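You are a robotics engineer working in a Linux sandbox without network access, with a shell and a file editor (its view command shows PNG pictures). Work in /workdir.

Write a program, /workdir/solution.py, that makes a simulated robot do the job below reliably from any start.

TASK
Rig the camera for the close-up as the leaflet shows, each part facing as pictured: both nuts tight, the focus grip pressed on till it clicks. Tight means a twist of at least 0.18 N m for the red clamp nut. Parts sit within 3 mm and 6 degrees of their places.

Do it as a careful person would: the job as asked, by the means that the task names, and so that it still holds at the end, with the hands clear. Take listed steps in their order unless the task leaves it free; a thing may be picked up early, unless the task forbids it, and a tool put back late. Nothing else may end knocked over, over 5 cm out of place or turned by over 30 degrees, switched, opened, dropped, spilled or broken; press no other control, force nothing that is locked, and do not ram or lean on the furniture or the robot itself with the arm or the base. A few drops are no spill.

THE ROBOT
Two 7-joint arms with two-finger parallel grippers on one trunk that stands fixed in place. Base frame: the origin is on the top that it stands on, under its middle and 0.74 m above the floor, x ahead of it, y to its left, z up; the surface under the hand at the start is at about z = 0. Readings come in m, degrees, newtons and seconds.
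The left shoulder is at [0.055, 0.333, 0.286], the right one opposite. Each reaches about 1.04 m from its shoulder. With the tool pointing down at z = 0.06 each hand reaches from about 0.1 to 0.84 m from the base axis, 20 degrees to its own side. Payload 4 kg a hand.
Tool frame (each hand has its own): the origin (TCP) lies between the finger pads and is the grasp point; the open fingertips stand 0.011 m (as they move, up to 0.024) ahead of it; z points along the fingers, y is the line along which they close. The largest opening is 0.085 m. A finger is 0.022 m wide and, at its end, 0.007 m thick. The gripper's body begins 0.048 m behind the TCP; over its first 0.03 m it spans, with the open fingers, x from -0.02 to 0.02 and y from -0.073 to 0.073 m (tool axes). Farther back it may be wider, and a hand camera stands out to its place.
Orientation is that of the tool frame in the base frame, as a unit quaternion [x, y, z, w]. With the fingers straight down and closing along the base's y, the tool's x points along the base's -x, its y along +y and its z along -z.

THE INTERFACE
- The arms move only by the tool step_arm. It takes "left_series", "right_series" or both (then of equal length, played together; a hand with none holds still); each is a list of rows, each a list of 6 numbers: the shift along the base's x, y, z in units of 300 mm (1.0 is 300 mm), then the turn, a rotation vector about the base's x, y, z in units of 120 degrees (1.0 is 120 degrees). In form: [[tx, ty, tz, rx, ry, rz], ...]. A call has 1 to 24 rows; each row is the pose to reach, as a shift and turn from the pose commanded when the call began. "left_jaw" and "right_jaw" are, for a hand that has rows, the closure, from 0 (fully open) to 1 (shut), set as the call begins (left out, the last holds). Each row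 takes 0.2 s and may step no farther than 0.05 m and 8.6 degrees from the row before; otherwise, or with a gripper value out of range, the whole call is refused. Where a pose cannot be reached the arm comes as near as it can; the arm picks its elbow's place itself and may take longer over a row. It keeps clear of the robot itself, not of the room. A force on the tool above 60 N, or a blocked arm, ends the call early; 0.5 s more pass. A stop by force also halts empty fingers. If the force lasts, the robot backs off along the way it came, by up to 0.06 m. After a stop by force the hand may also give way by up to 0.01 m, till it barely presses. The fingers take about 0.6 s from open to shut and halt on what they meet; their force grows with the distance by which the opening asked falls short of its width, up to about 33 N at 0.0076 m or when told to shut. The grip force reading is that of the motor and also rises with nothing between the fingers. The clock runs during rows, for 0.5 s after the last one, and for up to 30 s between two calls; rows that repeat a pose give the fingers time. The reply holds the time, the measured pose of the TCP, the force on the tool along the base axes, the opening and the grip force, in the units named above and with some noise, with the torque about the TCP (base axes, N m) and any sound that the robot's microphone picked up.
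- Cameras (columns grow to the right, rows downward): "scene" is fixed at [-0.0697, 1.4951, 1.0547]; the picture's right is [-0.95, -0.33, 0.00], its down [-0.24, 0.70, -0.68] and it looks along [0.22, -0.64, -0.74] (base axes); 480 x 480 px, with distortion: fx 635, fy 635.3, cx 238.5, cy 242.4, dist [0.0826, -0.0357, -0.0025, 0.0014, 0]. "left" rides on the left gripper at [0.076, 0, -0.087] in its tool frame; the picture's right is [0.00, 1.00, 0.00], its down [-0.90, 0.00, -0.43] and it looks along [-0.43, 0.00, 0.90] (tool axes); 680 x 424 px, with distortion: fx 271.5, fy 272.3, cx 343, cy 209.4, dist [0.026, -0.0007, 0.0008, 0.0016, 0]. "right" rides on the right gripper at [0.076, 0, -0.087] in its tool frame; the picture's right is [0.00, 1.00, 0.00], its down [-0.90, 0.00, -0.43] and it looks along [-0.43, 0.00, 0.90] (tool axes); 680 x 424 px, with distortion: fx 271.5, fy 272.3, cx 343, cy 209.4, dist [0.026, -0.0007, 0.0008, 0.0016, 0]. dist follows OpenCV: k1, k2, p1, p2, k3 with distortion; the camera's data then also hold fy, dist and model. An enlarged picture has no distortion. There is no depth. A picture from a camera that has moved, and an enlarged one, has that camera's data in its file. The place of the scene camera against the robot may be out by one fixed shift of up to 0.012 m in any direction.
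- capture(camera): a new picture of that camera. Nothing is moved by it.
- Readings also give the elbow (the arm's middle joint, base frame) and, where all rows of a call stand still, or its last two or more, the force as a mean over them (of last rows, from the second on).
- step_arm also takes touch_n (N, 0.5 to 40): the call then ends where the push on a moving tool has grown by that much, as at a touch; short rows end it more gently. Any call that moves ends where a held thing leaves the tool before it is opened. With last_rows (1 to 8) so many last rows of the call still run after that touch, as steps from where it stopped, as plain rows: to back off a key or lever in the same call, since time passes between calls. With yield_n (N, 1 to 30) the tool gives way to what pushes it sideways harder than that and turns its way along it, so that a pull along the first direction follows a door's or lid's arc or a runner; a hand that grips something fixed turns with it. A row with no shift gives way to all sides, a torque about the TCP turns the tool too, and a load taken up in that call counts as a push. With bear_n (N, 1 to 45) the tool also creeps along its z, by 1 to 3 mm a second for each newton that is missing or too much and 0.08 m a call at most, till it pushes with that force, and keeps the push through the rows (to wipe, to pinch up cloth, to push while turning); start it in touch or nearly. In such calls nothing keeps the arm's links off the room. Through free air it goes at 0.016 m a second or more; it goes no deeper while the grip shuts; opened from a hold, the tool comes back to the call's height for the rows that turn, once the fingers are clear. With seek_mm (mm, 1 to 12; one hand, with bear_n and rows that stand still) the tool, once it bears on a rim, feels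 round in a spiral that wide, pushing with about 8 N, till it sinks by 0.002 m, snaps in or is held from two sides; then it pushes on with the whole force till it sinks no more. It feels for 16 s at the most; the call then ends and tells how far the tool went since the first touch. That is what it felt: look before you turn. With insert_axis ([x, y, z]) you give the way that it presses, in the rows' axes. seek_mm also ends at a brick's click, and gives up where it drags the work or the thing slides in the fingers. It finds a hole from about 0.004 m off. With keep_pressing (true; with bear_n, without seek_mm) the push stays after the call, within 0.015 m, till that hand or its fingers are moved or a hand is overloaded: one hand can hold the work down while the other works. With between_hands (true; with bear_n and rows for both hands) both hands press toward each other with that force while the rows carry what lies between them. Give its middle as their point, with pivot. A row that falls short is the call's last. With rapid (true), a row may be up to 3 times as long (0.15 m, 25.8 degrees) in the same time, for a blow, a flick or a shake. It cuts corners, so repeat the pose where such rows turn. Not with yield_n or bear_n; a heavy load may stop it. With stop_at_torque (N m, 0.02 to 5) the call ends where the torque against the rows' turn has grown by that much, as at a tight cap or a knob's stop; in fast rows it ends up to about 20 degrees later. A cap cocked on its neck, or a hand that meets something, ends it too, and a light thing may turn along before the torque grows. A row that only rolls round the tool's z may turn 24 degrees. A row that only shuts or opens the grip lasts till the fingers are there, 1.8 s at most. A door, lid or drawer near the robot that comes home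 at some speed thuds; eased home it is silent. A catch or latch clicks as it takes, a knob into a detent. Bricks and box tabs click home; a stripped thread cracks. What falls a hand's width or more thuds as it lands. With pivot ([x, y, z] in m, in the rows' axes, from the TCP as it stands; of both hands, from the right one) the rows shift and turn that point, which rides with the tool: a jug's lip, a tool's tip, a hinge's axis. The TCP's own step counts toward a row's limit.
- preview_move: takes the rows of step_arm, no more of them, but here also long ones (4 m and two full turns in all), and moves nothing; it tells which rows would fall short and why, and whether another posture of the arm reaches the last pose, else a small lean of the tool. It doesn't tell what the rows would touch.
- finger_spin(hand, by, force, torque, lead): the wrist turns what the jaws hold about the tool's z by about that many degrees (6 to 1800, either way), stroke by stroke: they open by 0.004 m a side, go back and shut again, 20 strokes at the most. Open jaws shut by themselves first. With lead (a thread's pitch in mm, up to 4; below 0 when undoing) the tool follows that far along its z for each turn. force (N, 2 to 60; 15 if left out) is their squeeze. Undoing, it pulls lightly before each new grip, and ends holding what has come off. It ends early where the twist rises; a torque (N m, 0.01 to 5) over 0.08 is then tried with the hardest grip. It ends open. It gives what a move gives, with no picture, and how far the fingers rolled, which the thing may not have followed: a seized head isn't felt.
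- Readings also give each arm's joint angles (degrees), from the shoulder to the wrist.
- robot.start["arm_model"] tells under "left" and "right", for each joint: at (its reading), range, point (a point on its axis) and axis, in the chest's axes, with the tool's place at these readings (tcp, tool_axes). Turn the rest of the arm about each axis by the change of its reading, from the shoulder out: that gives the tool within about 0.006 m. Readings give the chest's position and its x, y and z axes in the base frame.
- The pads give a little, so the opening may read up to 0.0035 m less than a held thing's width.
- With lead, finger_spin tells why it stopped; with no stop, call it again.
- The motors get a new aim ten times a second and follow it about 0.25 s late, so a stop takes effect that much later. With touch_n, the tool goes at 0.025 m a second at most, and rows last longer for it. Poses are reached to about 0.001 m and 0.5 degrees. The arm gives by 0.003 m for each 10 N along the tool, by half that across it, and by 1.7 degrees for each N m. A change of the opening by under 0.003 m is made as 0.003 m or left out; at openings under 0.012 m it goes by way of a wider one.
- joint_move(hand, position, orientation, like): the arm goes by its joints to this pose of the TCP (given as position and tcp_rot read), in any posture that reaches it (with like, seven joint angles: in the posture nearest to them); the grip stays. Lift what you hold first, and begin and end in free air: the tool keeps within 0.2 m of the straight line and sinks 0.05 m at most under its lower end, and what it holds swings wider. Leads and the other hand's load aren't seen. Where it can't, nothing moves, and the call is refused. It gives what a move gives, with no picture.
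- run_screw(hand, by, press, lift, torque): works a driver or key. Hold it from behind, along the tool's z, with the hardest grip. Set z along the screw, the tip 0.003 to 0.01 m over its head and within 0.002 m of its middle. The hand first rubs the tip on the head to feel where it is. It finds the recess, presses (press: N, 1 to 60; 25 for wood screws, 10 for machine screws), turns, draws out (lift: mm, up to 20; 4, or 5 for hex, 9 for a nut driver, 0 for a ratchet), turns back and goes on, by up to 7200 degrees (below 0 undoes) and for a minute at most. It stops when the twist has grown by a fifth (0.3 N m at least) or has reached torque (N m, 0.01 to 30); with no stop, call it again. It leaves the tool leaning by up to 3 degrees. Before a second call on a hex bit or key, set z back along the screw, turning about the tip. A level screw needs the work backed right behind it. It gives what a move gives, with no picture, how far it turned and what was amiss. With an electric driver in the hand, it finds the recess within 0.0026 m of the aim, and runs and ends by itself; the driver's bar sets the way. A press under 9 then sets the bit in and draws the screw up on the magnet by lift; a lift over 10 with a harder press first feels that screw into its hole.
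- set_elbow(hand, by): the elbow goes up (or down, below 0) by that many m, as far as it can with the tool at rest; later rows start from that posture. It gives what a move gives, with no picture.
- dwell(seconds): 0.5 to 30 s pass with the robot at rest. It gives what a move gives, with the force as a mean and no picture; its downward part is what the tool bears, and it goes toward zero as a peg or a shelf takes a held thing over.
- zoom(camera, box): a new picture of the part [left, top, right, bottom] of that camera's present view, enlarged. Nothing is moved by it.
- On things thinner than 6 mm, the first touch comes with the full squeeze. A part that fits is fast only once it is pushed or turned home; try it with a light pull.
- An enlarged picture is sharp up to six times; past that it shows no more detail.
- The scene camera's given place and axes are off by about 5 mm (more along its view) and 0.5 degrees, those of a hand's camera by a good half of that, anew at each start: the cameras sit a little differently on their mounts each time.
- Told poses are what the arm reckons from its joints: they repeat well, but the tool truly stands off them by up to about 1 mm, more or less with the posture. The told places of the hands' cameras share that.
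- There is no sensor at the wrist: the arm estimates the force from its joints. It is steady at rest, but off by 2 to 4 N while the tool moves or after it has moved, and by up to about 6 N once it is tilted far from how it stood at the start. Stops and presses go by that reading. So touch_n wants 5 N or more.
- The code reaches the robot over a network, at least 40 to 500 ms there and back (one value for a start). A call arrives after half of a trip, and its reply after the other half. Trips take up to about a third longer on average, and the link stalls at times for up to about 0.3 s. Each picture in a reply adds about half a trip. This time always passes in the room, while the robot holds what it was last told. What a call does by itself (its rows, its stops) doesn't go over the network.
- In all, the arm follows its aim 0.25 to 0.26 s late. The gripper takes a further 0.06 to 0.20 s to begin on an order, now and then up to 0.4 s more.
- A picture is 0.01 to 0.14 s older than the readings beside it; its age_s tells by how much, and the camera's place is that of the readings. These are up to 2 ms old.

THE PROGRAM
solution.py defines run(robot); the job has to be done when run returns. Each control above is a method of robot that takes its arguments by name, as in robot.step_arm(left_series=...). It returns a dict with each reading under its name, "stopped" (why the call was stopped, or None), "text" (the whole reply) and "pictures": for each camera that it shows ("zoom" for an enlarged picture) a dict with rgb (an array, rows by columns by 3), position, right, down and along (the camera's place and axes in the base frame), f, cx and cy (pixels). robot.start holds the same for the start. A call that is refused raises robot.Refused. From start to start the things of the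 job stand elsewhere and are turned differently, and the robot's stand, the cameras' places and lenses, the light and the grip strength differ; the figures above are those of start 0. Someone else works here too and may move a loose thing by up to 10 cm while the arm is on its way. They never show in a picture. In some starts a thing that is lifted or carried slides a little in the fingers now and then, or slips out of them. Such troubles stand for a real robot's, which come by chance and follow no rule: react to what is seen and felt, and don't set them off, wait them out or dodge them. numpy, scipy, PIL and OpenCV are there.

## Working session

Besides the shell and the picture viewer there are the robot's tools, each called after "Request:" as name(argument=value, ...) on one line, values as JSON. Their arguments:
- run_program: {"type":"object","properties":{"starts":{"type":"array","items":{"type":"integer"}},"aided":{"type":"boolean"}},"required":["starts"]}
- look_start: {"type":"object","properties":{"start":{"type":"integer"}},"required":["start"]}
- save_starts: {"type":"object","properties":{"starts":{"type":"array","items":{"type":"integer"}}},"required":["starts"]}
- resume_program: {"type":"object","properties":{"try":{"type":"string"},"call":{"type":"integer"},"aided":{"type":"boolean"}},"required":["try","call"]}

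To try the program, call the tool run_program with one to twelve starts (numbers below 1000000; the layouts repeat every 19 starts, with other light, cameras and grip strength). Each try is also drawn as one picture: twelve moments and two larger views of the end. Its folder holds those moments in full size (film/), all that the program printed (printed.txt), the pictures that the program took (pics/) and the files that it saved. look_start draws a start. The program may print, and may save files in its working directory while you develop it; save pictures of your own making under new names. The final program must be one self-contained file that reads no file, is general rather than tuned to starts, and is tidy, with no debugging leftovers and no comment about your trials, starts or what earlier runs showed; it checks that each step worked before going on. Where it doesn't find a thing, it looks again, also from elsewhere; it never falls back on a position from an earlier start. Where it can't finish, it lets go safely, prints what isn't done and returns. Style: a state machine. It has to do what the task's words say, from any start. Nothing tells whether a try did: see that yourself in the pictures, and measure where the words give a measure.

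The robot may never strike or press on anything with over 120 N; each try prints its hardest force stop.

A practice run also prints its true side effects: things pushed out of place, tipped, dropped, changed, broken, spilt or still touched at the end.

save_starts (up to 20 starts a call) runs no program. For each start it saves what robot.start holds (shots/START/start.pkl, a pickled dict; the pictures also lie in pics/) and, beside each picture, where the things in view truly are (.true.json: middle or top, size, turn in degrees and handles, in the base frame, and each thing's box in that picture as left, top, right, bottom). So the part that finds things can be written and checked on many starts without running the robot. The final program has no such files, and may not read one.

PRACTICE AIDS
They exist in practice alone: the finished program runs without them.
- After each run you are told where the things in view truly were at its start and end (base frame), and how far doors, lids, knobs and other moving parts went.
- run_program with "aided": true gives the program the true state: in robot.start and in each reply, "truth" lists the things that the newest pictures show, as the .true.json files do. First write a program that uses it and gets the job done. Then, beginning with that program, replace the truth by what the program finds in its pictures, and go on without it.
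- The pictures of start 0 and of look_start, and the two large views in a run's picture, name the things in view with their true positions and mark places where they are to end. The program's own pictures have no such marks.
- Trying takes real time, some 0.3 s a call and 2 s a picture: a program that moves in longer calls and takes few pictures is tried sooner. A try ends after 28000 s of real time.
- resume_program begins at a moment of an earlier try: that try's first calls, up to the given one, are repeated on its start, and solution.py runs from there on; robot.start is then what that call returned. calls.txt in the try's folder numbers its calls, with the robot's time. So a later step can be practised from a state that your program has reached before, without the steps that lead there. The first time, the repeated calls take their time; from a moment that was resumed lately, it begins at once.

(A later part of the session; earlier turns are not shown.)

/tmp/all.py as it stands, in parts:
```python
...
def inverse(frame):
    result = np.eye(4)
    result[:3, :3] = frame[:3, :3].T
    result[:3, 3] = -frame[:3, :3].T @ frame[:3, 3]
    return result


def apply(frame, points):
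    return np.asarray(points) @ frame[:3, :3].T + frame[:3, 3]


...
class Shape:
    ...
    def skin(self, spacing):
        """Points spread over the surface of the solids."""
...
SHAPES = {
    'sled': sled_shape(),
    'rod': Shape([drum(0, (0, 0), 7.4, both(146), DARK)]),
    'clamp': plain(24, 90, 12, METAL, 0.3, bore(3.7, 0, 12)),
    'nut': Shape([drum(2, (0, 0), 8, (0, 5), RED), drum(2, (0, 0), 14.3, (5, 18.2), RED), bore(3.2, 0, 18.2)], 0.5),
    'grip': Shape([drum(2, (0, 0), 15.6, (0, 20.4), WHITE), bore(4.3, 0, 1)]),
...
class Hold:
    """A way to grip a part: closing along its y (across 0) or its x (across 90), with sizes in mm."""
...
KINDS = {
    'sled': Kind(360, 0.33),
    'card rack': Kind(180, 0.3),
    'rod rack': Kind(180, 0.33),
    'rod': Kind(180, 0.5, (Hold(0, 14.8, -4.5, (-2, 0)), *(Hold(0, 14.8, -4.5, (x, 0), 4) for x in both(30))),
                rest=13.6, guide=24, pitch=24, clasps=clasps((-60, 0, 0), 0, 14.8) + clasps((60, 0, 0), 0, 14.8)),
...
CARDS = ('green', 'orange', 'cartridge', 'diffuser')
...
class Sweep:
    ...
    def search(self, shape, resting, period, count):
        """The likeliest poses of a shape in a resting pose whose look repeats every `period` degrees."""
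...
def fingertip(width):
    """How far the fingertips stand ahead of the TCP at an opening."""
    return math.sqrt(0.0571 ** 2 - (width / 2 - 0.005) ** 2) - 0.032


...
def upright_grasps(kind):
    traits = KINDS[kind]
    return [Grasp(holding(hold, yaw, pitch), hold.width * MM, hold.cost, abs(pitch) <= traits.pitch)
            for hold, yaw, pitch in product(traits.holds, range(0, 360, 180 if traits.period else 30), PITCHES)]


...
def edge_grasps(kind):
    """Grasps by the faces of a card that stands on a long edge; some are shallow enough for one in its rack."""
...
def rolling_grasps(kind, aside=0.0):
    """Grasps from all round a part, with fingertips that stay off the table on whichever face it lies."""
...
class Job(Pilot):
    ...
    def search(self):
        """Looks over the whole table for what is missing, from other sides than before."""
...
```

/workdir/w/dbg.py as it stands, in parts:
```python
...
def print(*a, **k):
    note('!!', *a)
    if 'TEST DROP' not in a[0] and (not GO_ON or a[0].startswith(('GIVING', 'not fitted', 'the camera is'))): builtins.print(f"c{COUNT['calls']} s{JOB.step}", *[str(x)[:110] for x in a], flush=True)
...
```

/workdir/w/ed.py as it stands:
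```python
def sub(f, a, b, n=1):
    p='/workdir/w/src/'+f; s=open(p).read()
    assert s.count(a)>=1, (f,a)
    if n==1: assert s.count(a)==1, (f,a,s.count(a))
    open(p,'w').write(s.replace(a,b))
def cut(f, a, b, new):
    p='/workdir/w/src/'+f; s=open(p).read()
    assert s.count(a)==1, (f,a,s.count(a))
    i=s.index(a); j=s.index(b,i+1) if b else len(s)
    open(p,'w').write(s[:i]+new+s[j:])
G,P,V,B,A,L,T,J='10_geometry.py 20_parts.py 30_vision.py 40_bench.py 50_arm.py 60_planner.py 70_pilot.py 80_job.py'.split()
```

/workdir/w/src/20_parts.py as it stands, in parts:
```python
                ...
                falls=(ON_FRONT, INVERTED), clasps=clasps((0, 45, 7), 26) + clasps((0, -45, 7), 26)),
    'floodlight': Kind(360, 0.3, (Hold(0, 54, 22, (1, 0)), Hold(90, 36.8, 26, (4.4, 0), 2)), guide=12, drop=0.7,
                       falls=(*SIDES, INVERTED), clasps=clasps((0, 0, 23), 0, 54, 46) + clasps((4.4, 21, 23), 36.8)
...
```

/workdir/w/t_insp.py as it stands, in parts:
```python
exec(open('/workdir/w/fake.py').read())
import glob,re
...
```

Request:
run_program(starts=[61,62,63,64,65,66,67,68,69,70,71,72])

```text
start 61: the program ran to its end; ended at 1953 s after 679 calls; force stops 0; side effects: none; picture: runs/026_start61/film.png
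truly, at the start (base frame, m): camera sled middle [0.352, 0.06, 0.032], turned -90.0 degrees; carbon rod middle [0.453, 0.06, 0.013], turned -90.0 degrees; rod clamp middle [0.202, 0.234, 0.006], turned -42.0 degrees; carbon rod middle [0.498, 0.06, 0.013], turned -90.0 degrees; rod clamp middle [0.245, -0.159, 0.006], turned -78.0 degrees; film camera middle [0.188, 0.063, 0.041], turned -44.0 degrees; macro lens middle [0.236, 0.368, 0.025], turned 87.0 degrees; filter hood middle [0.511, 0.324, 0.039], turned 73.0 degrees; orange lens filter middle [0.485, -0.14, 0.047], turned -90.0 degrees; green lens filter middle [0.485, -0.18, 0.047], turned -90.0 degrees; memory cartridge middle [0.485, -0.26, 0.022], turned -90.0 degrees; camera battery middle [0.297, 0.247, 0.025], turned 76.0 degrees; accessory bar middle [0.354, -0.26, 0.013], turned 157.0 degrees; little monitor middle [0.115, -0.043, 0.026], turned -37.0 degrees; camera microphone middle [0.234, -0.086, 0.021], turned -63.0 degrees; camera floodlight middle [0.139, -0.261, 0.023], turned 135.0 degrees
truly, at the end (base frame, m): camera sled middle [0.352, 0.06, 0.032], turned -90.0 degrees; carbon rod middle [0.399, 0.06, 0.03], turned 90.0 degrees; rod clamp middle [0.37, -0.074, 0.043], turned 90.0 degrees; carbon rod middle [0.339, 0.06, 0.03], turned -90.0 degrees; rod clamp middle [0.37, 0.195, 0.043], turned -90.0 degrees; film camera middle [0.369, 0.105, 0.081], turned -90.0 degrees; macro lens middle [0.369, 0.043, 0.077], turned -90.0 degrees; filter hood middle [0.37, -0.02, 0.077], turned -90.0 degrees; orange lens filter middle [0.369, -0.008, 0.093], turned -90.0 degrees; green lens filter middle [0.369, -0.032, 0.093], turned -90.0 degrees; memory cartridge middle [0.369, 0.111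, 0.114], turned -90.0 degrees; camera battery middle [0.369, 0.131, 0.107], turned -90.0 degrees; accessory bar middle [0.369, 0.089, 0.125], turned -90.0 degrees; little monitor middle [0.115, -0.043, 0.026], turned -37.0 degrees; camera microphone middle [0.369, 0.088, 0.147], turned -90.0 degrees; camera floodlight middle [0.099, -0.224, 0.023], turned 133.0 degrees
c265 s7 carry: the left arm stopped: stopped in row 1 (left hand): the held thing left the tool; the commanded pose is
c459 s13 grasp: the left arm stopped: stopped in row 5 (left hand): the held thing left the tool; the commanded pose is
c553 s16 grasp: the fingers did not close on the floodlight
c562 s16 grasp: the fingers did not close on the floodlight
c572 s16 grasp: the fingers did not close on the floodlight
c585 s16 grasp: the fingers did not close on the floodlight
c599 s16 grasp: the fingers did not close on the floodlight
c608 s16 grasp: the fingers did not close on the floodlight
c618 s16 grasp: the fingers did not close on the floodlight
c631 s16 grasp: the fingers did not close on the floodlight
c644 s16 grasp: the fingers did not close on the floodlight
c653 s16 grasp: the fingers did not close on the floodlight
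c663 s16 grasp: the fingers did not close on the floodlight
c676 s16 grasp: the fingers did not close on the floodlight
c676 s16 not fitted: floodlight, monitor, diffuser
END 1952.8 {'calls': 679, 'looks': 209} cpu 376 MB 254

start 62: the program ran to its end; ended at 1572 s after 614 calls; force stops 0; side effects: none; picture: runs/026_start62/film.png
truly, at the start (base frame, m): camera sled middle [0.352, 0.06, 0.032], turned -90.0 degrees; carbon rod middle [0.453, 0.06, 0.013], turned -90.0 degrees; rod clamp middle [0.195, 0.11, 0.006], turned 60.0 degrees; carbon rod middle [0.498, 0.06, 0.013], turned -90.0 degrees; rod clamp middle [0.386, -0.253, 0.006], turned 144.0 degrees; film camera middle [0.204, 0.374, 0.041], turned -13.0 degrees; macro lens middle [0.092, 0.13, 0.025], turned 55.0 degrees; filter hood middle [0.63, 0.35, 0.039], turned -125.0 degrees; orange lens filter middle [0.485, -0.14, 0.047], turned -90.0 degrees; green lens filter middle [0.485, -0.18, 0.047], turned -90.0 degrees; memory cartridge middle [0.485, -0.26, 0.022], turned -90.0 degrees; accessory bar middle [0.287, -0.152, 0.013], turned -86.0 degrees; little monitor middle [0.104, -0.048, 0.026], turned 81.0 degrees; camera microphone middle [0.154, -0.25, 0.021], turned 28.0 degrees; camera floodlight middle [0.052, -0.161, 0.023], turned 118.0 degrees; white diffuser middle [0.485, -0.22, 0.034], turned -90.0 degrees
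truly, at the end (base frame, m): camera sled middle [0.352, 0.06, 0.032], turned -90.0 degrees; carbon rod middle [0.4, 0.06, 0.03], turned 90.0 degrees; rod clamp middle [0.371, -0.074, 0.043], turned -90.0 degrees; carbon rod middle [0.34, 0.06, 0.03], turned -90.0 degrees; rod clamp middle [0.37, 0.194, 0.043], turned 90.0 degrees; film camera middle [0.37, 0.104, 0.081], turned -90.0 degrees; macro lens middle [0.369, 0.043, 0.077], turned -90.0 degrees; filter hood middle [0.37, -0.02, 0.077], turned 90.0 degrees; orange lens filter middle [0.371, -0.008, 0.093], turned -90.0 degrees; green lens filter middle [0.371, -0.032, 0.093], turned -90.0 degrees; memory cartridge middle [0.369, 0.11, 0.114], turned -90.0 degrees; camera battery middle [0.37, 0.129, 0.107], turned 90.0 degrees; accessory bar middle [0.37, 0.089, 0.125], turned 89.0 degrees; little monitor middle [0.31, 0.089, 0.152], turned -90.0 degrees; camera microphone middle [0.369, 0.087, 0.147], turned -90.0 degrees; camera floodlight middle [0.429, 0.083, 0.149], turned -91.0 degrees
c612 sNone the camera is rigged
END 1572.3 {'calls': 614, 'looks': 210} cpu 185 MB 254

start 63: the program ran to its end; ended at 1737 s after 686 calls; force stops 0; side effects: none; picture: runs/026_start63/film.png
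truly, at the start (base frame, m): camera sled middle [0.326, 0.359, 0.032], turned -91.0 degrees; carbon rod middle [0.439, 0.355, 0.013], turned -91.0 degrees; rod clamp middle [0.154, 0.436, 0.006], turned -108.0 degrees; carbon rod middle [0.484, 0.354, 0.013], turned -91.0 degrees; rod clamp middle [0.168, 0.178, 0.006], turned -117.0 degrees; macro lens middle [0.528, 0.643, 0.025], turned 150.0 degrees; filter hood middle [0.378, 0.7, 0.039], turned -57.0 degrees; orange lens filter middle [0.485, 0.16, 0.047], turned -90.0 degrees; green lens filter middle [0.485, 0.12, 0.047], turned -90.0 degrees; memory cartridge middle [0.485, 0.04, 0.022], turned -90.0 degrees; camera battery middle [0.402, 0.583, 0.025], turned 8.0 degrees; accessory bar middle [0.309, 0.169, 0.013], turned -91.0 degrees; little monitor middle [0.36, -0.006, 0.026], turned -162.0 degrees; camera microphone middle [0.267, 0.059, 0.021], turned 19.0 degrees; camera floodlight middle [0.366, 0.084, 0.023], turned 50.0 degrees; white diffuser middle [0.485, 0.08, 0.034], turned -90.0 degrees
truly, at the end (base frame, m): camera sled middle [0.326, 0.359, 0.032], turned -91.0 degrees; carbon rod middle [0.314, 0.358, 0.03], turned 89.0 degrees; rod clamp middle [0.346, 0.493, 0.043], turned 89.0 degrees; carbon rod middle [0.375, 0.357, 0.03], turned 89.0 degrees; rod clamp middle [0.343, 0.224, 0.043], turned 89.0 degrees; film camera middle [0.345, 0.403, 0.081], turned -91.0 degrees; macro lens middle [0.344, 0.342, 0.077], turned -91.0 degrees; filter hood middle [0.343, 0.278, 0.077], turned -91.0 degrees; orange lens filter middle [0.344, 0.29, 0.093], turned -91.0 degrees; green lens filter middle [0.344, 0.266, 0.093], turned -91.0 degrees; memory cartridge middle [0.346, 0.409, 0.114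], turned -91.0 degrees; camera battery middle [0.346, 0.429, 0.107], turned -91.0 degrees; accessory bar middle [0.345, 0.388, 0.125], turned 89.0 degrees; little monitor middle [0.286, 0.389, 0.152], turned -90.0 degrees; camera microphone middle [0.345, 0.386, 0.147], turned -90.0 degrees; camera floodlight middle [0.406, 0.383, 0.149], turned -91.0 degrees
c444 s11 carry: the left arm stopped: stopped in row 1 (left hand): the held thing left the tool; the commanded pose is
c685 sNone the camera is rigged
END 1736.9 {'calls': 686, 'looks': 227} cpu 318 MB 254

start 64: the program ran to its end; ended at 1566 s after 610 calls; force stops 0; side effects: none; picture: runs/026_start64/film.png
truly, at the start (base frame, m): camera sled middle [0.352, 0.16, 0.032], turned -90.0 degrees; carbon rod middle [0.453, 0.16, 0.013], turned -90.0 degrees; rod clamp middle [0.238, 0.184, 0.006], turned 25.0 degrees; carbon rod middle [0.498, 0.16, 0.013], turned -90.0 degrees; rod clamp middle [0.325, -0.059, 0.006], turned 176.0 degrees; film camera middle [0.109, 0.437, 0.041], turned 178.0 degrees; macro lens middle [0.595, 0.455, 0.025], turned -13.0 degrees; filter hood middle [0.311, 0.503, 0.039], turned 75.0 degrees; orange lens filter middle [0.485, -0.04, 0.047], turned -90.0 degrees; green lens filter middle [0.485, -0.08, 0.047], turned -90.0 degrees; memory cartridge middle [0.485, -0.16, 0.022], turned -90.0 degrees; camera battery middle [0.499, 0.422, 0.025], turned 132.0 degrees; accessory bar middle [0.112, 0.086, 0.013], turned 154.0 degrees; little monitor middle [0.024, -0.096, 0.026], turned 17.0 degrees; camera microphone middle [0.345, -0.158, 0.021], turned -130.0 degrees; camera floodlight middle [0.218, -0.138, 0.023], turned 116.0 degrees
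truly, at the end (base frame, m): camera sled middle [0.352, 0.16, 0.032], turned -90.0 degrees; carbon rod middle [0.4, 0.161, 0.03], turned -90.0 degrees; rod clamp middle [0.371, 0.026, 0.043], turned -90.0 degrees; carbon rod middle [0.34, 0.16, 0.03], turned -90.0 degrees; rod clamp middle [0.369, 0.294, 0.043], turned -90.0 degrees; film camera middle [0.37, 0.205, 0.081], turned -90.0 degrees; macro lens middle [0.37, 0.143, 0.077], turned -90.0 degrees; filter hood middle [0.37, 0.081, 0.077], turned -90.0 degrees; orange lens filter middle [0.369, 0.093, 0.093], turned -90.0 degrees; green lens filter middle [0.369, 0.069, 0.093], turned -90.0 degrees; memory cartridge middle [0.369, 0.211, 0.114], turned -89.0 degrees; camera battery middle [0.369, 0.23, 0.107], turned -90.0 degrees; accessory bar middle [0.369, 0.189, 0.125], turned -90.0 degrees; little monitor middle [0.31, 0.188, 0.152], turned -90.0 degrees; camera microphone middle [0.369, 0.187, 0.147], turned -89.0 degrees; camera floodlight middle [0.429, 0.185, 0.149], turned -91.0 degrees
c521 s16 grasp: the left arm stopped: stopped in row 4 (left hand): the held thing left the tool; the commanded pose is
c609 sNone the camera is rigged
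END 1565.4 {'calls': 610, 'looks': 204} cpu 240 MB 260

start 65: the program ran to its end; ended at 1538 s after 595 calls; force stops 0; side effects: none; picture: runs/026_start65/film.png
truly, at the start (base frame, m): camera sled middle [0.352, 0.16, 0.032], turned -90.0 degrees; carbon rod middle [0.453, 0.16, 0.013], turned -90.0 degrees; rod clamp middle [0.444, 0.49, 0.006], turned -42.0 degrees; carbon rod middle [0.498, 0.16, 0.013], turned -90.0 degrees; rod clamp middle [0.204, 0.114, 0.006], turned -41.0 degrees; film camera middle [0.189, 0.44, 0.041], turned -32.0 degrees; macro lens middle [0.226, 0.265, 0.025], turned 176.0 degrees; filter hood middle [0.453, 0.38, 0.039], turned -2.0 degrees; orange lens filter middle [0.485, -0.04, 0.047], turned -90.0 degrees; green lens filter middle [0.485, -0.08, 0.047], turned -90.0 degrees; memory cartridge middle [0.485, -0.16, 0.022], turned -90.0 degrees; camera battery middle [0.534, 0.417, 0.025], turned -170.0 degrees; accessory bar middle [0.276, -0.055, 0.013], turned -96.0 degrees; little monitor middle [0.248, -0.118, 0.026], turned 170.0 degrees; camera microphone middle [0.109, 0.077, 0.021], turned -40.0 degrees; camera floodlight middle [0.34, -0.166, 0.023], turned 161.0 degrees
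truly, at the end (base frame, m): camera sled middle [0.352, 0.16, 0.032], turned -90.0 degrees; carbon rod middle [0.4, 0.161, 0.03], turned -90.0 degrees; rod clamp middle [0.37, 0.295, 0.043], turned -90.0 degrees; carbon rod middle [0.34, 0.161, 0.03], turned -90.0 degrees; rod clamp middle [0.371, 0.026, 0.043], turned 89.0 degrees; film camera middle [0.37, 0.205, 0.081], turned -90.0 degrees; macro lens middle [0.371, 0.144, 0.077], turned -90.0 degrees; filter hood middle [0.37, 0.081, 0.077], turned 90.0 degrees; orange lens filter middle [0.371, 0.093, 0.093], turned -90.0 degrees; green lens filter middle [0.371, 0.068, 0.093], turned -89.0 degrees; memory cartridge middle [0.37, 0.211, 0.114], turned -89.0 degrees; camera battery middle [0.371, 0.23, 0.107], turned -90.0 degrees; accessory bar middle [0.37, 0.19, 0.125], turned 91.0 degrees; little monitor middle [0.311, 0.189, 0.152], turned -89.0 degrees; camera microphone middle [0.37, 0.188, 0.147], turned -89.0 degrees; camera floodlight middle [0.431, 0.186, 0.149], turned -89.0 degrees
c594 sNone the camera is rigged
END 1537.7 {'calls': 595, 'looks': 199} cpu 201 MB 260

start 66: the program ran to its end; ended at 1540 s after 628 calls; force stops 0; side effects: none; picture: runs/026_start66/film.png
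truly, at the start (base frame, m): camera sled middle [0.343, 0.071, 0.032], turned -88.0 degrees; carbon rod middle [0.453, 0.06, 0.013], turned -90.0 degrees; rod clamp middle [0.174, -0.058, 0.006], turned -162.0 degrees; carbon rod middle [0.498, 0.06, 0.013], turned -90.0 degrees; rod clamp middle [0.3, -0.281, 0.006], turned 155.0 degrees; film camera middle [0.132, 0.198, 0.041], turned -48.0 degrees; macro lens middle [0.335, 0.393, 0.025], turned -150.0 degrees; filter hood middle [0.549, 0.329, 0.039], turned 97.0 degrees; orange lens filter middle [0.485, -0.14, 0.047], turned -90.0 degrees; green lens filter middle [0.485, -0.18, 0.047], turned -90.0 degrees; memory cartridge middle [0.485, -0.26, 0.022], turned -90.0 degrees; camera battery middle [0.443, 0.288, 0.025], turned 150.0 degrees; accessory bar middle [0.307, -0.161, 0.013], turned -83.0 degrees; little monitor middle [0.196, 0.055, 0.026], turned -129.0 degrees; camera microphone middle [0.093, -0.102, 0.021], turned -118.0 degrees; camera floodlight middle [0.395, -0.309, 0.023], turned -101.0 degrees
truly, at the end (base frame, m): camera sled middle [0.343, 0.071, 0.032], turned -88.0 degrees; carbon rod middle [0.391, 0.074, 0.03], turned 92.0 degrees; rod clamp middle [0.367, -0.063, 0.043], turned 92.0 degrees; carbon rod middle [0.331, 0.07, 0.03], turned -87.0 degrees; rod clamp middle [0.355, 0.206, 0.043], turned 92.0 degrees; film camera middle [0.359, 0.116, 0.081], turned -87.0 degrees; macro lens middle [0.363, 0.055, 0.077], turned -87.0 degrees; filter hood middle [0.364, -0.008, 0.077], turned -88.0 degrees; orange lens filter middle [0.364, 0.004, 0.093], turned -88.0 degrees; green lens filter middle [0.365, -0.021, 0.093], turned -87.0 degrees; memory cartridge middle [0.359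, 0.123, 0.114], turned -87.0 degrees; camera battery middle [0.358, 0.141, 0.107], turned -87.0 degrees; accessory bar middle [0.36, 0.101, 0.125], turned 92.0 degrees; little monitor middle [0.3, 0.098, 0.152], turned -88.0 degrees; camera microphone middle [0.36, 0.099, 0.147], turned -88.0 degrees; camera floodlight middle [0.42, 0.098, 0.149], turned -87.0 degrees
c417 s13 grasp: the left arm stopped: stopped in row 6 (left hand): the held thing left the tool; the commanded pose is
c627 sNone the camera is rigged
END 1539.9 {'calls': 628, 'looks': 219} cpu 233 MB 254

start 67: the program ran to its end; ended at 1542 s after 600 calls; force stops 0; side effects: none; picture: runs/026_start67/film.png
truly, at the start (base frame, m): camera sled middle [0.352, 0.16, 0.032], turned -90.0 degrees; carbon rod middle [0.453, 0.16, 0.013], turned -90.0 degrees; rod clamp middle [0.15, 0.18, 0.006], turned 119.0 degrees; carbon rod middle [0.498, 0.16, 0.013], turned -90.0 degrees; rod clamp middle [0.155, -0.111, 0.006], turned -153.0 degrees; film camera middle [0.209, 0.434, 0.041], turned -90.0 degrees; macro lens middle [0.314, 0.426, 0.029], turned -75.0 degrees; filter hood middle [0.449, 0.436, 0.039], turned -108.0 degrees; orange lens filter middle [0.485, -0.04, 0.047], turned -90.0 degrees; green lens filter middle [0.485, -0.08, 0.047], turned -90.0 degrees; memory cartridge middle [0.485, -0.16, 0.022], turned -90.0 degrees; camera battery middle [0.546, 0.504, 0.025], turned -49.0 degrees; accessory bar middle [0.347, -0.041, 0.013], turned -93.0 degrees; little monitor middle [0.367, -0.214, 0.026], turned -142.0 degrees; camera microphone middle [0.247, -0.202, 0.021], turned 159.0 degrees; camera floodlight middle [0.371, -0.113, 0.023], turned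 -1.0 degrees
truly, at the end (base frame, m): camera sled middle [0.352, 0.16, 0.032], turned -90.0 degrees; carbon rod middle [0.4, 0.16, 0.03], turned -90.0 degrees; rod clamp middle [0.37, 0.027, 0.043], turned -91.0 degrees; carbon rod middle [0.34, 0.161, 0.03], turned -90.0 degrees; rod clamp middle [0.37, 0.295, 0.043], turned -90.0 degrees; film camera middle [0.37, 0.205, 0.081], turned -90.0 degrees; macro lens middle [0.371, 0.144, 0.077], turned -90.0 degrees; filter hood middle [0.37, 0.081, 0.077], turned -90.0 degrees; orange lens filter middle [0.37, 0.092, 0.093], turned -90.0 degrees; green lens filter middle [0.37, 0.069, 0.093], turned -90.0 degrees; memory cartridge middle [0.37, 0.211, 0.114], turned -89.0 degrees; camera battery middle [0.371, 0.23, 0.107], turned 90.0 degrees; accessory bar middle [0.371, 0.19, 0.125], turned -90.0 degrees; little monitor middle [0.311, 0.189, 0.152], turned -90.0 degrees; camera microphone middle [0.371, 0.188, 0.147], turned -90.0 degrees; camera floodlight middle [0.431, 0.185, 0.149], turned -90.0 degrees
c209 s5 grasp: the right arm stopped: stopped in row 4 (right hand): the held thing left the tool; the commanded pose 
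c599 sNone the camera is rigged
END 1541.7 {'calls': 600, 'looks': 203} cpu 190 MB 261

start 68: the program ran to its end; ended at 1903 s after 747 calls; force stops 0; side effects: none; picture: runs/026_start68/film.png
truly, at the start (base frame, m): camera sled middle [0.316, 0.247, 0.032], turned -97.0 degrees; carbon rod middle [0.453, 0.26, 0.013], turned -90.0 degrees; rod clamp middle [0.296, 0.594, 0.006], turned 142.0 degrees; carbon rod middle [0.498, 0.26, 0.013], turned -90.0 degrees; rod clamp middle [0.323, -0.089, 0.006], turned -96.0 degrees; film camera middle [0.166, 0.553, 0.041], turned 85.0 degrees; macro lens middle [0.163, 0.431, 0.025], turned -132.0 degrees; filter hood middle [0.457, 0.502, 0.039], turned 106.0 degrees; orange lens filter middle [0.485, 0.06, 0.047], turned -90.0 degrees; green lens filter middle [0.485, 0.02, 0.047], turned -90.0 degrees; memory cartridge middle [0.485, -0.06, 0.022], turned -90.0 degrees; camera battery middle [0.384, 0.584, 0.025], turned 57.0 degrees; accessory bar middle [0.335, 0.047, 0.013], turned -93.0 degrees; little monitor middle [0.171, 0.007, 0.026], turned 162.0 degrees; camera microphone middle [0.148, 0.229, 0.021], turned -129.0 degrees; camera floodlight middle [0.636, -0.063, 0.023], turned 158.0 degrees
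truly, at the end (base frame, m): camera sled middle [0.315, 0.247, 0.032], turned -97.0 degrees; carbon rod middle [0.364, 0.242, 0.03], turned -97.0 degrees; rod clamp middle [0.319, 0.112, 0.043], turned -97.0 degrees; carbon rod middle [0.303, 0.249, 0.03], turned -97.0 degrees; rod clamp middle [0.348, 0.378, 0.043], turned -97.0 degrees; film camera middle [0.339, 0.29, 0.081], turned -97.0 degrees; macro lens middle [0.331, 0.229, 0.077], turned -97.0 degrees; filter hood middle [0.324, 0.166, 0.077], turned 84.0 degrees; orange lens filter middle [0.325, 0.178, 0.093], turned -96.0 degrees; green lens filter middle [0.322, 0.154, 0.093], turned -96.0 degrees; memory cartridge middle [0.34, 0.296, 0.114], turned -97.0 degrees; camera battery middle [0.342, 0.315, 0.107], turned -97.0 degrees; accessory bar middle [0.337, 0.274, 0.125], turned -97.0 degrees; little monitor middle [0.277, 0.281, 0.152], turned -96.0 degrees; camera microphone middle [0.336, 0.272, 0.147], turned -96.0 degrees; camera floodlight middle [0.396, 0.262, 0.149], turned -96.0 degrees
c370 s8 carry: the left arm stopped: stopped in row 5 (left hand): the held thing left the tool; the commanded pose is
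c436 s10 grasp: the left arm stopped: stopped in row 4 (left hand): the held thing left the tool; the commanded pose is
c746 sNone the camera is rigged
END 1902.5 {'calls': 747, 'looks': 257} cpu 282 MB 253

start 69: the program ran to its end; ended at 1690 s after 599 calls; force stops 0; side effects: none; picture: runs/026_start69/film.png
truly, at the start (base frame, m): camera sled middle [0.352, 0.16, 0.032], turned -90.0 degrees; carbon rod middle [0.453, 0.16, 0.013], turned -90.0 degrees; rod clamp middle [0.196, 0.32, 0.006], turned 8.0 degrees; carbon rod middle [0.498, 0.16, 0.013], turned -90.0 degrees; rod clamp middle [0.109, 0.057, 0.006], turned -100.0 degrees; film camera middle [0.092, 0.19, 0.041], turned 85.0 degrees; filter hood middle [0.478, 0.427, 0.039], turned -75.0 degrees; orange lens filter middle [0.485, -0.04, 0.047], turned -90.0 degrees; green lens filter middle [0.485, -0.08, 0.047], turned -90.0 degrees; memory cartridge middle [0.485, -0.16, 0.022], turned -90.0 degrees; camera battery middle [0.547, 0.512, 0.025], turned 82.0 degrees; accessory bar middle [0.327, -0.075, 0.013], turned -105.0 degrees; little monitor middle [0.084, -0.072, 0.026], turned -167.0 degrees; camera microphone middle [0.344, -0.169, 0.021], turned -175.0 degrees; camera floodlight middle [0.561, -0.172, 0.023], turned 167.0 degrees; white diffuser middle [0.485, -0.12, 0.034], turned -90.0 degrees
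truly, at the end (base frame, m): camera sled middle [0.352, 0.16, 0.032], turned -90.0 degrees; carbon rod middle [0.4, 0.16, 0.03], turned -90.0 degrees; rod clamp middle [0.37, 0.026, 0.043], turned -90.0 degrees; carbon rod middle [0.34, 0.161, 0.03], turned -90.0 degrees; rod clamp middle [0.369, 0.294, 0.043], turned 90.0 degrees; film camera middle [0.37, 0.204, 0.081], turned -90.0 degrees; macro lens middle [0.371, 0.142, 0.077], turned -89.0 degrees; filter hood middle [0.37, 0.08, 0.077], turned -90.0 degrees; orange lens filter middle [0.37, 0.092, 0.093], turned -90.0 degrees; green lens filter middle [0.371, 0.068, 0.093], turned -90.0 degrees; memory cartridge middle [0.37, 0.21, 0.114], turned -89.0 degrees; camera battery middle [0.37, 0.229, 0.107], turned -90.0 degrees; accessory bar middle [0.37, 0.189, 0.125], turned -90.0 degrees; little monitor middle [0.31, 0.188, 0.152], turned -90.0 degrees; camera microphone middle [0.37, 0.187, 0.147], turned -90.0 degrees; camera floodlight middle [0.43, 0.184, 0.149], turned -89.0 degrees
c325 s8 inspect: the lens is not where it was
c598 sNone the camera is rigged
END 1690.1 {'calls': 599, 'looks': 204} cpu 205 MB 260

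start 70: the program ran to its end; ended at 1629 s after 629 calls; force stops 0; side effects: none; picture: runs/026_start70/film.png
truly, at the start (base frame, m): camera sled middle [0.352, 0.06, 0.032], turned -90.0 degrees; carbon rod middle [0.453, 0.06, 0.013], turned -90.0 degrees; rod clamp middle [0.085, 0.24, 0.006], turned -91.0 degrees; carbon rod middle [0.498, 0.06, 0.013], turned -90.0 degrees; rod clamp middle [0.153, -0.122, 0.006], turned -86.0 degrees; film camera middle [0.229, 0.371, 0.041], turned 179.0 degrees; macro lens middle [0.347, 0.296, 0.029], turned -96.0 degrees; filter hood middle [0.447, 0.31, 0.039], turned -122.0 degrees; orange lens filter middle [0.485, -0.14, 0.047], turned -90.0 degrees; green lens filter middle [0.485, -0.18, 0.047], turned -90.0 degrees; memory cartridge middle [0.485, -0.26, 0.022], turned -90.0 degrees; camera battery middle [0.551, 0.397, 0.025], turned 164.0 degrees; accessory bar middle [0.316, -0.131, 0.013], turned -87.0 degrees; little monitor middle [0.14, -0.208, 0.026], turned 1.0 degrees; camera microphone middle [0.351, -0.292, 0.021], turned -72.0 degrees; camera floodlight middle [0.372, -0.204, 0.023], turned -57.0 degrees
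truly, at the end (base frame, m): camera sled middle [0.352, 0.06, 0.032], turned -90.0 degrees; carbon rod middle [0.399, 0.06, 0.03], turned 90.0 degrees; rod clamp middle [0.37, -0.074, 0.043], turned 90.0 degrees; carbon rod middle [0.341, 0.06, 0.03], turned -90.0 degrees; rod clamp middle [0.37, 0.194, 0.043], turned -90.0 degrees; film camera middle [0.37, 0.105, 0.081], turned -90.0 degrees; macro lens middle [0.371, 0.043, 0.077], turned -90.0 degrees; filter hood middle [0.37, -0.02, 0.077], turned 90.0 degrees; orange lens filter middle [0.371, -0.008, 0.093], turned -90.0 degrees; green lens filter middle [0.371, -0.032, 0.093], turned -90.0 degrees; memory cartridge middle [0.37, 0.111, 0.114], turned -89.0 degrees; camera battery middle [0.37, 0.13, 0.107], turned -90.0 degrees; accessory bar middle [0.37, 0.089, 0.125], turned 91.0 degrees; little monitor middle [0.311, 0.088, 0.152], turned -89.0 degrees; camera microphone middle [0.371, 0.087, 0.147], turned -89.0 degrees; camera floodlight middle [0.431, 0.086, 0.149], turned -89.0 degrees
c627 sNone the camera is rigged
END 1629.2 {'calls': 629, 'looks': 212} cpu 203 MB 254

start 71: the program ran to its end; ended at 1452 s after 576 calls; force stops 0; side effects: none; picture: runs/026_start71/film.png
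truly, at the start (base frame, m): camera sled middle [0.352, 0.16, 0.032], turned -90.0 degrees; carbon rod middle [0.453, 0.16, 0.013], turned -90.0 degrees; rod clamp middle [0.178, 0.129, 0.006], turned -15.0 degrees; carbon rod middle [0.498, 0.16, 0.013], turned -90.0 degrees; rod clamp middle [0.152, 0.021, 0.006], turned 116.0 degrees; film camera middle [0.114, 0.459, 0.041], turned -75.0 degrees; macro lens middle [0.222, 0.486, 0.025], turned 24.0 degrees; filter hood middle [0.451, 0.459, 0.039], turned 29.0 degrees; orange lens filter middle [0.485, -0.04, 0.047], turned -90.0 degrees; green lens filter middle [0.485, -0.08, 0.047], turned -90.0 degrees; memory cartridge middle [0.485, -0.16, 0.022], turned -90.0 degrees; camera battery middle [0.34, 0.492, 0.025], turned -164.0 degrees; accessory bar middle [0.309, -0.055, 0.013], turned 86.0 degrees; little monitor middle [0.053, -0.126, 0.026], turned 73.0 degrees; camera microphone middle [0.394, -0.114, 0.021], turned -17.0 degrees; camera floodlight middle [0.343, -0.205, 0.023], turned -160.0 degrees
truly, at the end (base frame, m): camera sled middle [0.352, 0.16, 0.032], turned -90.0 degrees; carbon rod middle [0.4, 0.161, 0.03], turned -90.0 degrees; rod clamp middle [0.37, 0.026, 0.043], turned 89.0 degrees; carbon rod middle [0.34, 0.161, 0.03], turned -90.0 degrees; rod clamp middle [0.369, 0.294, 0.043], turned 90.0 degrees; film camera middle [0.369, 0.205, 0.081], turned -90.0 degrees; macro lens middle [0.369, 0.143, 0.077], turned -90.0 degrees; filter hood middle [0.37, 0.08, 0.077], turned -90.0 degrees; orange lens filter middle [0.369, 0.092, 0.093], turned -90.0 degrees; green lens filter middle [0.37, 0.069, 0.093], turned -90.0 degrees; memory cartridge middle [0.369, 0.211, 0.114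], turned -90.0 degrees; camera battery middle [0.369, 0.231, 0.107], turned 90.0 degrees; accessory bar middle [0.369, 0.19, 0.125], turned 90.0 degrees; little monitor middle [0.309, 0.19, 0.152], turned -90.0 degrees; camera microphone middle [0.369, 0.188, 0.147], turned -91.0 degrees; camera floodlight middle [0.429, 0.185, 0.149], turned -90.0 degrees
c296 s7 grasp: the fingers met something on their way to the camera
c575 sNone the camera is rigged
END 1451.7 {'calls': 576, 'looks': 195} cpu 223 MB 260

start 72: the program ran to its end; ended at 1466 s after 593 calls; force stops 0; side effects: none; picture: runs/026_start72/film.png
truly, at the start (base frame, m): camera sled middle [0.322, 0.34, 0.032], turned 88.0 degrees; carbon rod middle [0.441, 0.365, 0.013], turned -92.0 degrees; rod clamp middle [0.302, 0.544, 0.006], turned 86.0 degrees; carbon rod middle [0.486, 0.363, 0.013], turned -92.0 degrees; rod clamp middle [0.17, 0.183, 0.006], turned -134.0 degrees; film camera middle [0.232, 0.681, 0.041], turned 109.0 degrees; macro lens middle [0.325, 0.702, 0.025], turned 165.0 degrees; filter hood middle [0.482, 0.641, 0.039], turned 12.0 degrees; orange lens filter middle [0.485, 0.16, 0.047], turned -90.0 degrees; green lens filter middle [0.485, 0.12, 0.047], turned -90.0 degrees; memory cartridge middle [0.485, 0.04, 0.022], turned -90.0 degrees; camera battery middle [0.11, 0.572, 0.025], turned 126.0 degrees; accessory bar middle [0.342, 0.148, 0.013], turned -90.0 degrees; little monitor middle [0.158, -0.012, 0.026], turned -161.0 degrees; camera microphone middle [0.243, 0.036, 0.021], turned -14.0 degrees; camera floodlight middle [0.347, 0.087, 0.023], turned -109.0 degrees
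truly, at the end (base frame, m): camera sled middle [0.322, 0.34, 0.032], turned 88.0 degrees; carbon rod middle [0.334, 0.339, 0.03], turned -92.0 degrees; rod clamp middle [0.31, 0.474, 0.043], turned 87.0 degrees; carbon rod middle [0.274, 0.341, 0.03], turned -92.0 degrees; rod clamp middle [0.298, 0.206, 0.043], turned -93.0 degrees; film camera middle [0.303, 0.295, 0.081], turned 88.0 degrees; macro lens middle [0.306, 0.357, 0.077], turned 88.0 degrees; filter hood middle [0.308, 0.42, 0.077], turned -93.0 degrees; orange lens filter middle [0.307, 0.408, 0.093], turned -93.0 degrees; green lens filter middle [0.309, 0.432, 0.093], turned -93.0 degrees; memory cartridge middle [0.302, 0.289, 0.114], turned -93.0 degrees; camera battery middle [0.302, 0.27, 0.107], turned 88.0 degrees; accessory bar middle [0.303, 0.311, 0.125], turned -92.0 degrees; little monitor middle [0.363, 0.308, 0.152], turned 88.0 degrees; camera microphone middle [0.303, 0.312, 0.147], turned 88.0 degrees; camera floodlight middle [0.243, 0.318, 0.149], turned 87.0 degrees
c592 sNone the camera is rigged
END 1466.3 {'calls': 593, 'looks': 203} cpu 181 MB 255
```

```bash
cd /workdir; awk '/step 16/{f=1} f' runs/026_start61/notes.txt | cut -c1-190 | head -50; grep -n "^55[0-3] " runs/026_start61/log.txt | cut -c1-330
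```

```text
  c546 v185 == t=1594 step 16 floodlight left l24/24 tilt 0/0 w37 open 55/45 cost 2.8 
  c550 v187 inspect [e0.93 c0.95 x2.0 s0.86] [e0.93 c0.92 x1.0 s0.80] (0.0005 0.980) [ 142.4 -264.3 0.4] 0.0216
  c553 v187 gripped None 0.0281 29.800 [0.3 0.5 0.1 5.1 1.9 0.5]
  c553 v187 !! grasp: the fingers did not close on the floodlight
  c555 v187 == t=1635 step 16 floodlight left l36/36 tilt 0/0 w37 open 55/45 cost 3.9 
  c559 v189 inspect [e0.91 c0.96 x2.0 s0.84] [e0.89 c0.93 x1.0 s0.77] (0.0048 0.112) [ 138.5 -261.4 0.5] 0.0431
  c562 v189 gripped None 0.0281 29.100 [-0.1 -0.1 -0.4 -2.8 1.8 -3.4]
  c562 v189 !! grasp: the fingers did not close on the floodlight
  c564 v189 == t=1655 step 16 floodlight left l36/36 tilt 0/0 w37 open 55/45 cost 3.9 
  c569 v191 inspect [e0.82 c0.91 x2.0 s0.73] [e0.72 c0.82 x1.0 s0.57] (0.0045 0.104) [ 135.5 -258. 0.4] 0.0213
  c572 v191 gripped None 0.0281 29.500 [ 0.3 -0.3 0.1 3.4 -1.3 2.1]
  c572 v191 !! grasp: the fingers did not close on the floodlight
  c577 v191 == t=1692 step 16 floodlight right l36/36 tilt 0/0 w37 open 55/45 cost 4.7 
  c582 v193 inspect [e0.92 c0.81 x2.0 s0.76] [e0.94 c0.94 x1.0 s0.82] (0.0043 0.232) [ 132. -255.6 0.3] 0.0249
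  c585 v193 gripped None 0.0281 30.300 [ 0.3 0.1 0.5 0.2 -1.5 -3.6]
  c585 v193 !! grasp: the fingers did not close on the floodlight
  c590 v193 == t=1724 step 16 floodlight left l24/24 tilt 0/0 w37 open 55/45 cost 2.8 
  c596 v195 inspect [e0.85 c0.95 x2.0 s0.78] [e0.88 c0.92 x1.0 s0.76] (0.0045 0.452) [ 129.3 -252. 0.7] 0.0335
  c599 v195 gripped None 0.0281 30.300 [-0.4 -0.9 0.3 1. -3. 1. ]
  c599 v195 !! grasp: the fingers did not close on the floodlight
  c601 v195 == t=1752 step 16 floodlight left l36/36 tilt 0/0 w37 open 55/45 cost 3.9 
  c605 v197 inspect [e0.93 c0.96 x2.0 s0.86] [e0.93 c0.93 x1.0 s0.80] (0.0045 0.289) [ 125.8 -249.1 0.7] 0.0530
  c608 v197 gripped None 0.0281 29.900 [-0.2 -0.5 -0. -5.2 -0.7 1.6]
  c608 v197 !! grasp: the fingers did not close on the floodlight
  c610 v197 == t=1772 step 16 floodlight left l36/36 tilt 0/0 w37 open 55/45 cost 3.9 
  c615 v199 inspect [e0.85 c0.89 x2.0 s0.75] [e0.77 c0.78 x1.0 s0.59] (0.0042 0.730) [ 123. -246.1 0.5] 0.0558
  c618 v199 gripped None 0.0281 30.000 [ 0.9 0.5 0.2 0.3 -0.5 -3. ]
  c618 v199 !! grasp: the fingers did not close on the floodlight
  c623 v199 == t=1811 step 16 floodlight right l36/36 tilt 0/0 w37 open 55/45 cost 4.7 
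  c628 v201 inspect [e0.94 c0.74 x2.0 s0.73] [e0.95 c0.94 x1.0 s0.83] (0.0045 0.272) [ 119.9 -242.8 0.5] 0.0611
  c631 v201 gripped None 0.0281 29.800 [-0. -0.3 0.2 1.1 2.4 -2. ]
  c631 v201 !! grasp: the fingers did not close on the floodlight
  c636 v201 == t=1843 step 16 floodlight left l24/24 tilt 0/0 w37 open 55/45 cost 2.8 
  c641 v203 inspect [e0.94 c0.95 x2.0 s0.87] [e0.94 c0.93 x1.0 s0.81] (0.0045 0.293) [ 116.5 -239.8 0.6] 0.0833
  c644 v203 gripped None 0.0281 29.500 [ 0.3 -0.2 0. -0.3 -0.5 0.2]
  c644 v203 !! grasp: the fingers did not close on the floodlight
  c646 v203 == t=1868 step 16 floodlight left l36/36 tilt 0/0 w37 open 55/45 cost 3.9 
  c650 v205 inspect [e0.94 c0.96 x2.0 s0.87] [e0.94 c0.95 x1.0 s0.82] (0.0045 0.236) [ 113.1 -236.9 0.5] 0.0991
  c653 v205 gripped None 0.0281 29.800 [ 0. 0.5 0.4 -1. -0.3 2.6]
  c653 v205 !! grasp: the fingers did not close on the floodlight
  c655 v205 == t=1887 step 16 floodlight left l36/36 tilt 0/0 w37 open 55/45 cost 3.9 
  c660 v207 inspect [e0.85 c0.90 x2.0 s0.75] [e0.76 c0.81 x1.0 s0.60] (0.0052 0.410) [ 109.3 -233.3 0.7] 0.106
  c663 v207 gripped None 0.0281 29.600 [-0.4 -0.9 0.2 1.8 -1.2 -3.1]
  c663 v207 !! grasp: the fingers did not close on the floodlight
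  c668 v207 == t=1926 step 16 floodlight right l36/36 tilt 0/0 w37 open 55/45 cost 4.7 
  c673 v209 inspect [e0.92 c0.81 x2.0 s0.76] [e0.94 c0.94 x1.0 s0.82] (0.0044 0.295) [ 105.6 -231. 0.5] 0.109
  c676 v209 gripped None 0.0281 29.900 [ 0. 0.6 0.2 -1.4 -1.3 -1.8]
  c676 v209 !! grasp: the fingers did not close on the floodlight
  c676 v209 !! not fitted: floodlight, monitor, diffuser
550:550 t=1623.4 inspect zoom {'camera': 'left', 'box': [214, 98, 473, 260]} p=[0.1641, -0.2353, 0.1242] F=[-1.0, -0.4, 1.3] w=0.0545 q=[57.2, 41.5, -17.7, 89.5, -15.0, 40.5, -105.1] 
551:551 t=1626.6 grasp step_arm {'left_series': 1, 'left_jaw': 0.36} p=[0.1622, -0.2376, 0.1162] F=[-0.9, 0.8, 3.1] w=0.0545 q=[57.4, 42.6, -17.9, 89.2, -14.8, 40.1, -104.3] 
552:552 t=1630.3 grasp step_arm {'left_series': 15, 'touch_n': 7.0} p=[0.1428, -0.2582, 0.0523] F=[-0.5, 0.7, -0.8] w=0.0545 q=[60.9, 49.9, -17.2, 88.6, -15.3, 32.8, -103.9] 
553:553 t=1631.8 grasp step_arm {'left_series': 1, 'left_jaw': 1.0} p=[0.1424, -0.2579, 0.0524] F=[-0.8, -1.2, 0.2] w=0.0281 q=[60.9, 50.0, -17.1, 88.3, -15.4, 33.3, -104.0] 
```

```bash
cd /workdir && cat > /tmp/e.py <<'EOF'
exec(open('/workdir/w/ed.py').read())
sub(P,"Hold(90, 36.8, 26, (4.4, 0), 2)","Hold(90, 28, 26, cost=2)")
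EOF
python3 /tmp/e.py; cat > w/t_width.py <<'EOF'
exec(open('/workdir/w/fake.py').read())
for kind,T in KINDS.items():
    if not T.holds: continue
    sk=SHAPES[kind].skin(0.0012)
    sets={'up':upright_grasps(kind),'roll':rolling_grasps(kind),'off':rolling_grasps(kind,-0.011)+rolling_grasps(kind,0.011)}
    if kind in CARDS: sets['edge']=edge_grasps(kind)
    out=[]
    for name,gs in sets.items():
        bad=Counter()
        for g in gs:
            p=apply(inverse(g.tool),sk); tip=fingertip(g.width)
            p=p[(abs(p[:,0])<.0105)&(p[:,2]<tip-.0003)&(p[:,2]>tip-.036)]
            if not len(p): bad[(round(g.width*1e3,1),'none')]+=1; continue
            lo,hi=p[:,1].min(),p[:,1].max()
            if abs(hi-lo-g.width)>.0012 or abs(hi+lo)/2>.0008: bad[(round(g.width*1e3,1),round((hi-lo)*1e3),round((hi+lo)/2*1e3))]+=1
        if bad: out.append(f'{name}/{len(gs)} {dict(bad)}')
    print(kind,out)
EOF
python3 w/t_width.py | cut -c1-400
python3 - <<'EOF'
import glob,re,collections
C=collections.defaultdict(list)
for f in glob.glob('/workdir/runs/02[3-6]_*/notes.txt'):
    cur=None
    for l in open(f):
        m=re.search(r'== t=\d+ step \d+ (\w+) .* w(\d+) ',l)
        if m: cur=(m[1],int(m[2]))
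        m=re.search(r'gripped .*?(0\.\d{4}) \d',l)
        if m and cur: C[cur].append(float(m[1])*1e3)
import numpy as np
print(' | '.join(f'{k[0]} {k[1]}: n{len(v)} {np.median(v):.1f}' for k,v in sorted(C.items())))
EOF
```

```text
rod []
camera ['roll/130 {(70.0, 81, -6): 4, (70.0, 81, 6): 4, (71.8, 79, 3): 2, (71.8, 79, -3): 2, (71.8, 80, 4): 3, (71.8, 80, -4): 3, (71.8, 81, 4): 2, (71.8, 81, -4): 2, (71.8, 81, 5): 1, (71.8, 81, -5): 1}', 'off/260 {(70.0, 81, -6): 11, (70.0, 81, 6): 11, (71.8, 79, 3): 6, (71.8, 79, -3): 6, (71.8, 81, 4): 2, (71.8, 81, -4): 2, (71.8, 80, 4): 4, (71.8, 80, -4): 4, (71.8, 81, 5): 1, (71.8, 81, -5): 
hood []
lens ['roll/96 {(48.0, 50, 0): 4}', 'off/192 {(48.0, 50, 0): 12}']
bar []
floodlight ['up/40 {(28.0, 37, -4): 3, (28.0, 37, 4): 3}']
battery []
microphone ['roll/220 {(24.2, 41, -8): 2, (24.2, 41, 8): 2, (24.2, 43, -10): 1, (24.2, 43, 10): 1, (24.2, 64, -2): 1, (24.2, 64, 2): 1, (24.2, 44, -10): 1, (24.2, 44, 10): 1, (24.2, 63, -2): 1, (24.2, 63, 2): 1, (24.2, 42, -9): 1, (24.2, 42, 9): 1}', 'off/422 {(24.2, 42, -9): 1, (24.2, 42, 9): 1, (24.2, 64, -2): 6, (24.2, 64, 2): 6, (24.2, 41, -8): 1, (24.2, 41, 8): 1}']
monitor []
clamp []
grip []
nut []
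green []
orange []
cartridge []
diffuser []
bar 26: n45 26.0 | battery 21: n1 20.9 | battery 37: n47 36.8 | camera 58: n37 58.0 | camera 70: n3 70.0 | cartridge 4: n39 4.0 | cartridge 24: n19 0.0 | cartridge 36: n2 18.0 | clamp 24: n103 24.0 | diffuser 4: n34 4.0 | diffuser 44: n8 44.0 | diffuser 60: n1 60.1 | floodlight 37: n14 28.1 | floodlight 54: n37 54.0 | green 6: n38 6.0 | grip 31: n52 31.6 | hood 48: n35 48.0 | hood 76: n4 76.0 | lens 48: n37 47.9 | lens 63: n1 64.1 | microphone 24: n34 24.0 | microphone 64: n2 64.1 | monitor 22: n28 22.0 | monitor 68: n8 68.0 | nut 29: n100 29.6 | orange 6: n37 6.0 | rod 15: n82 14.8
```

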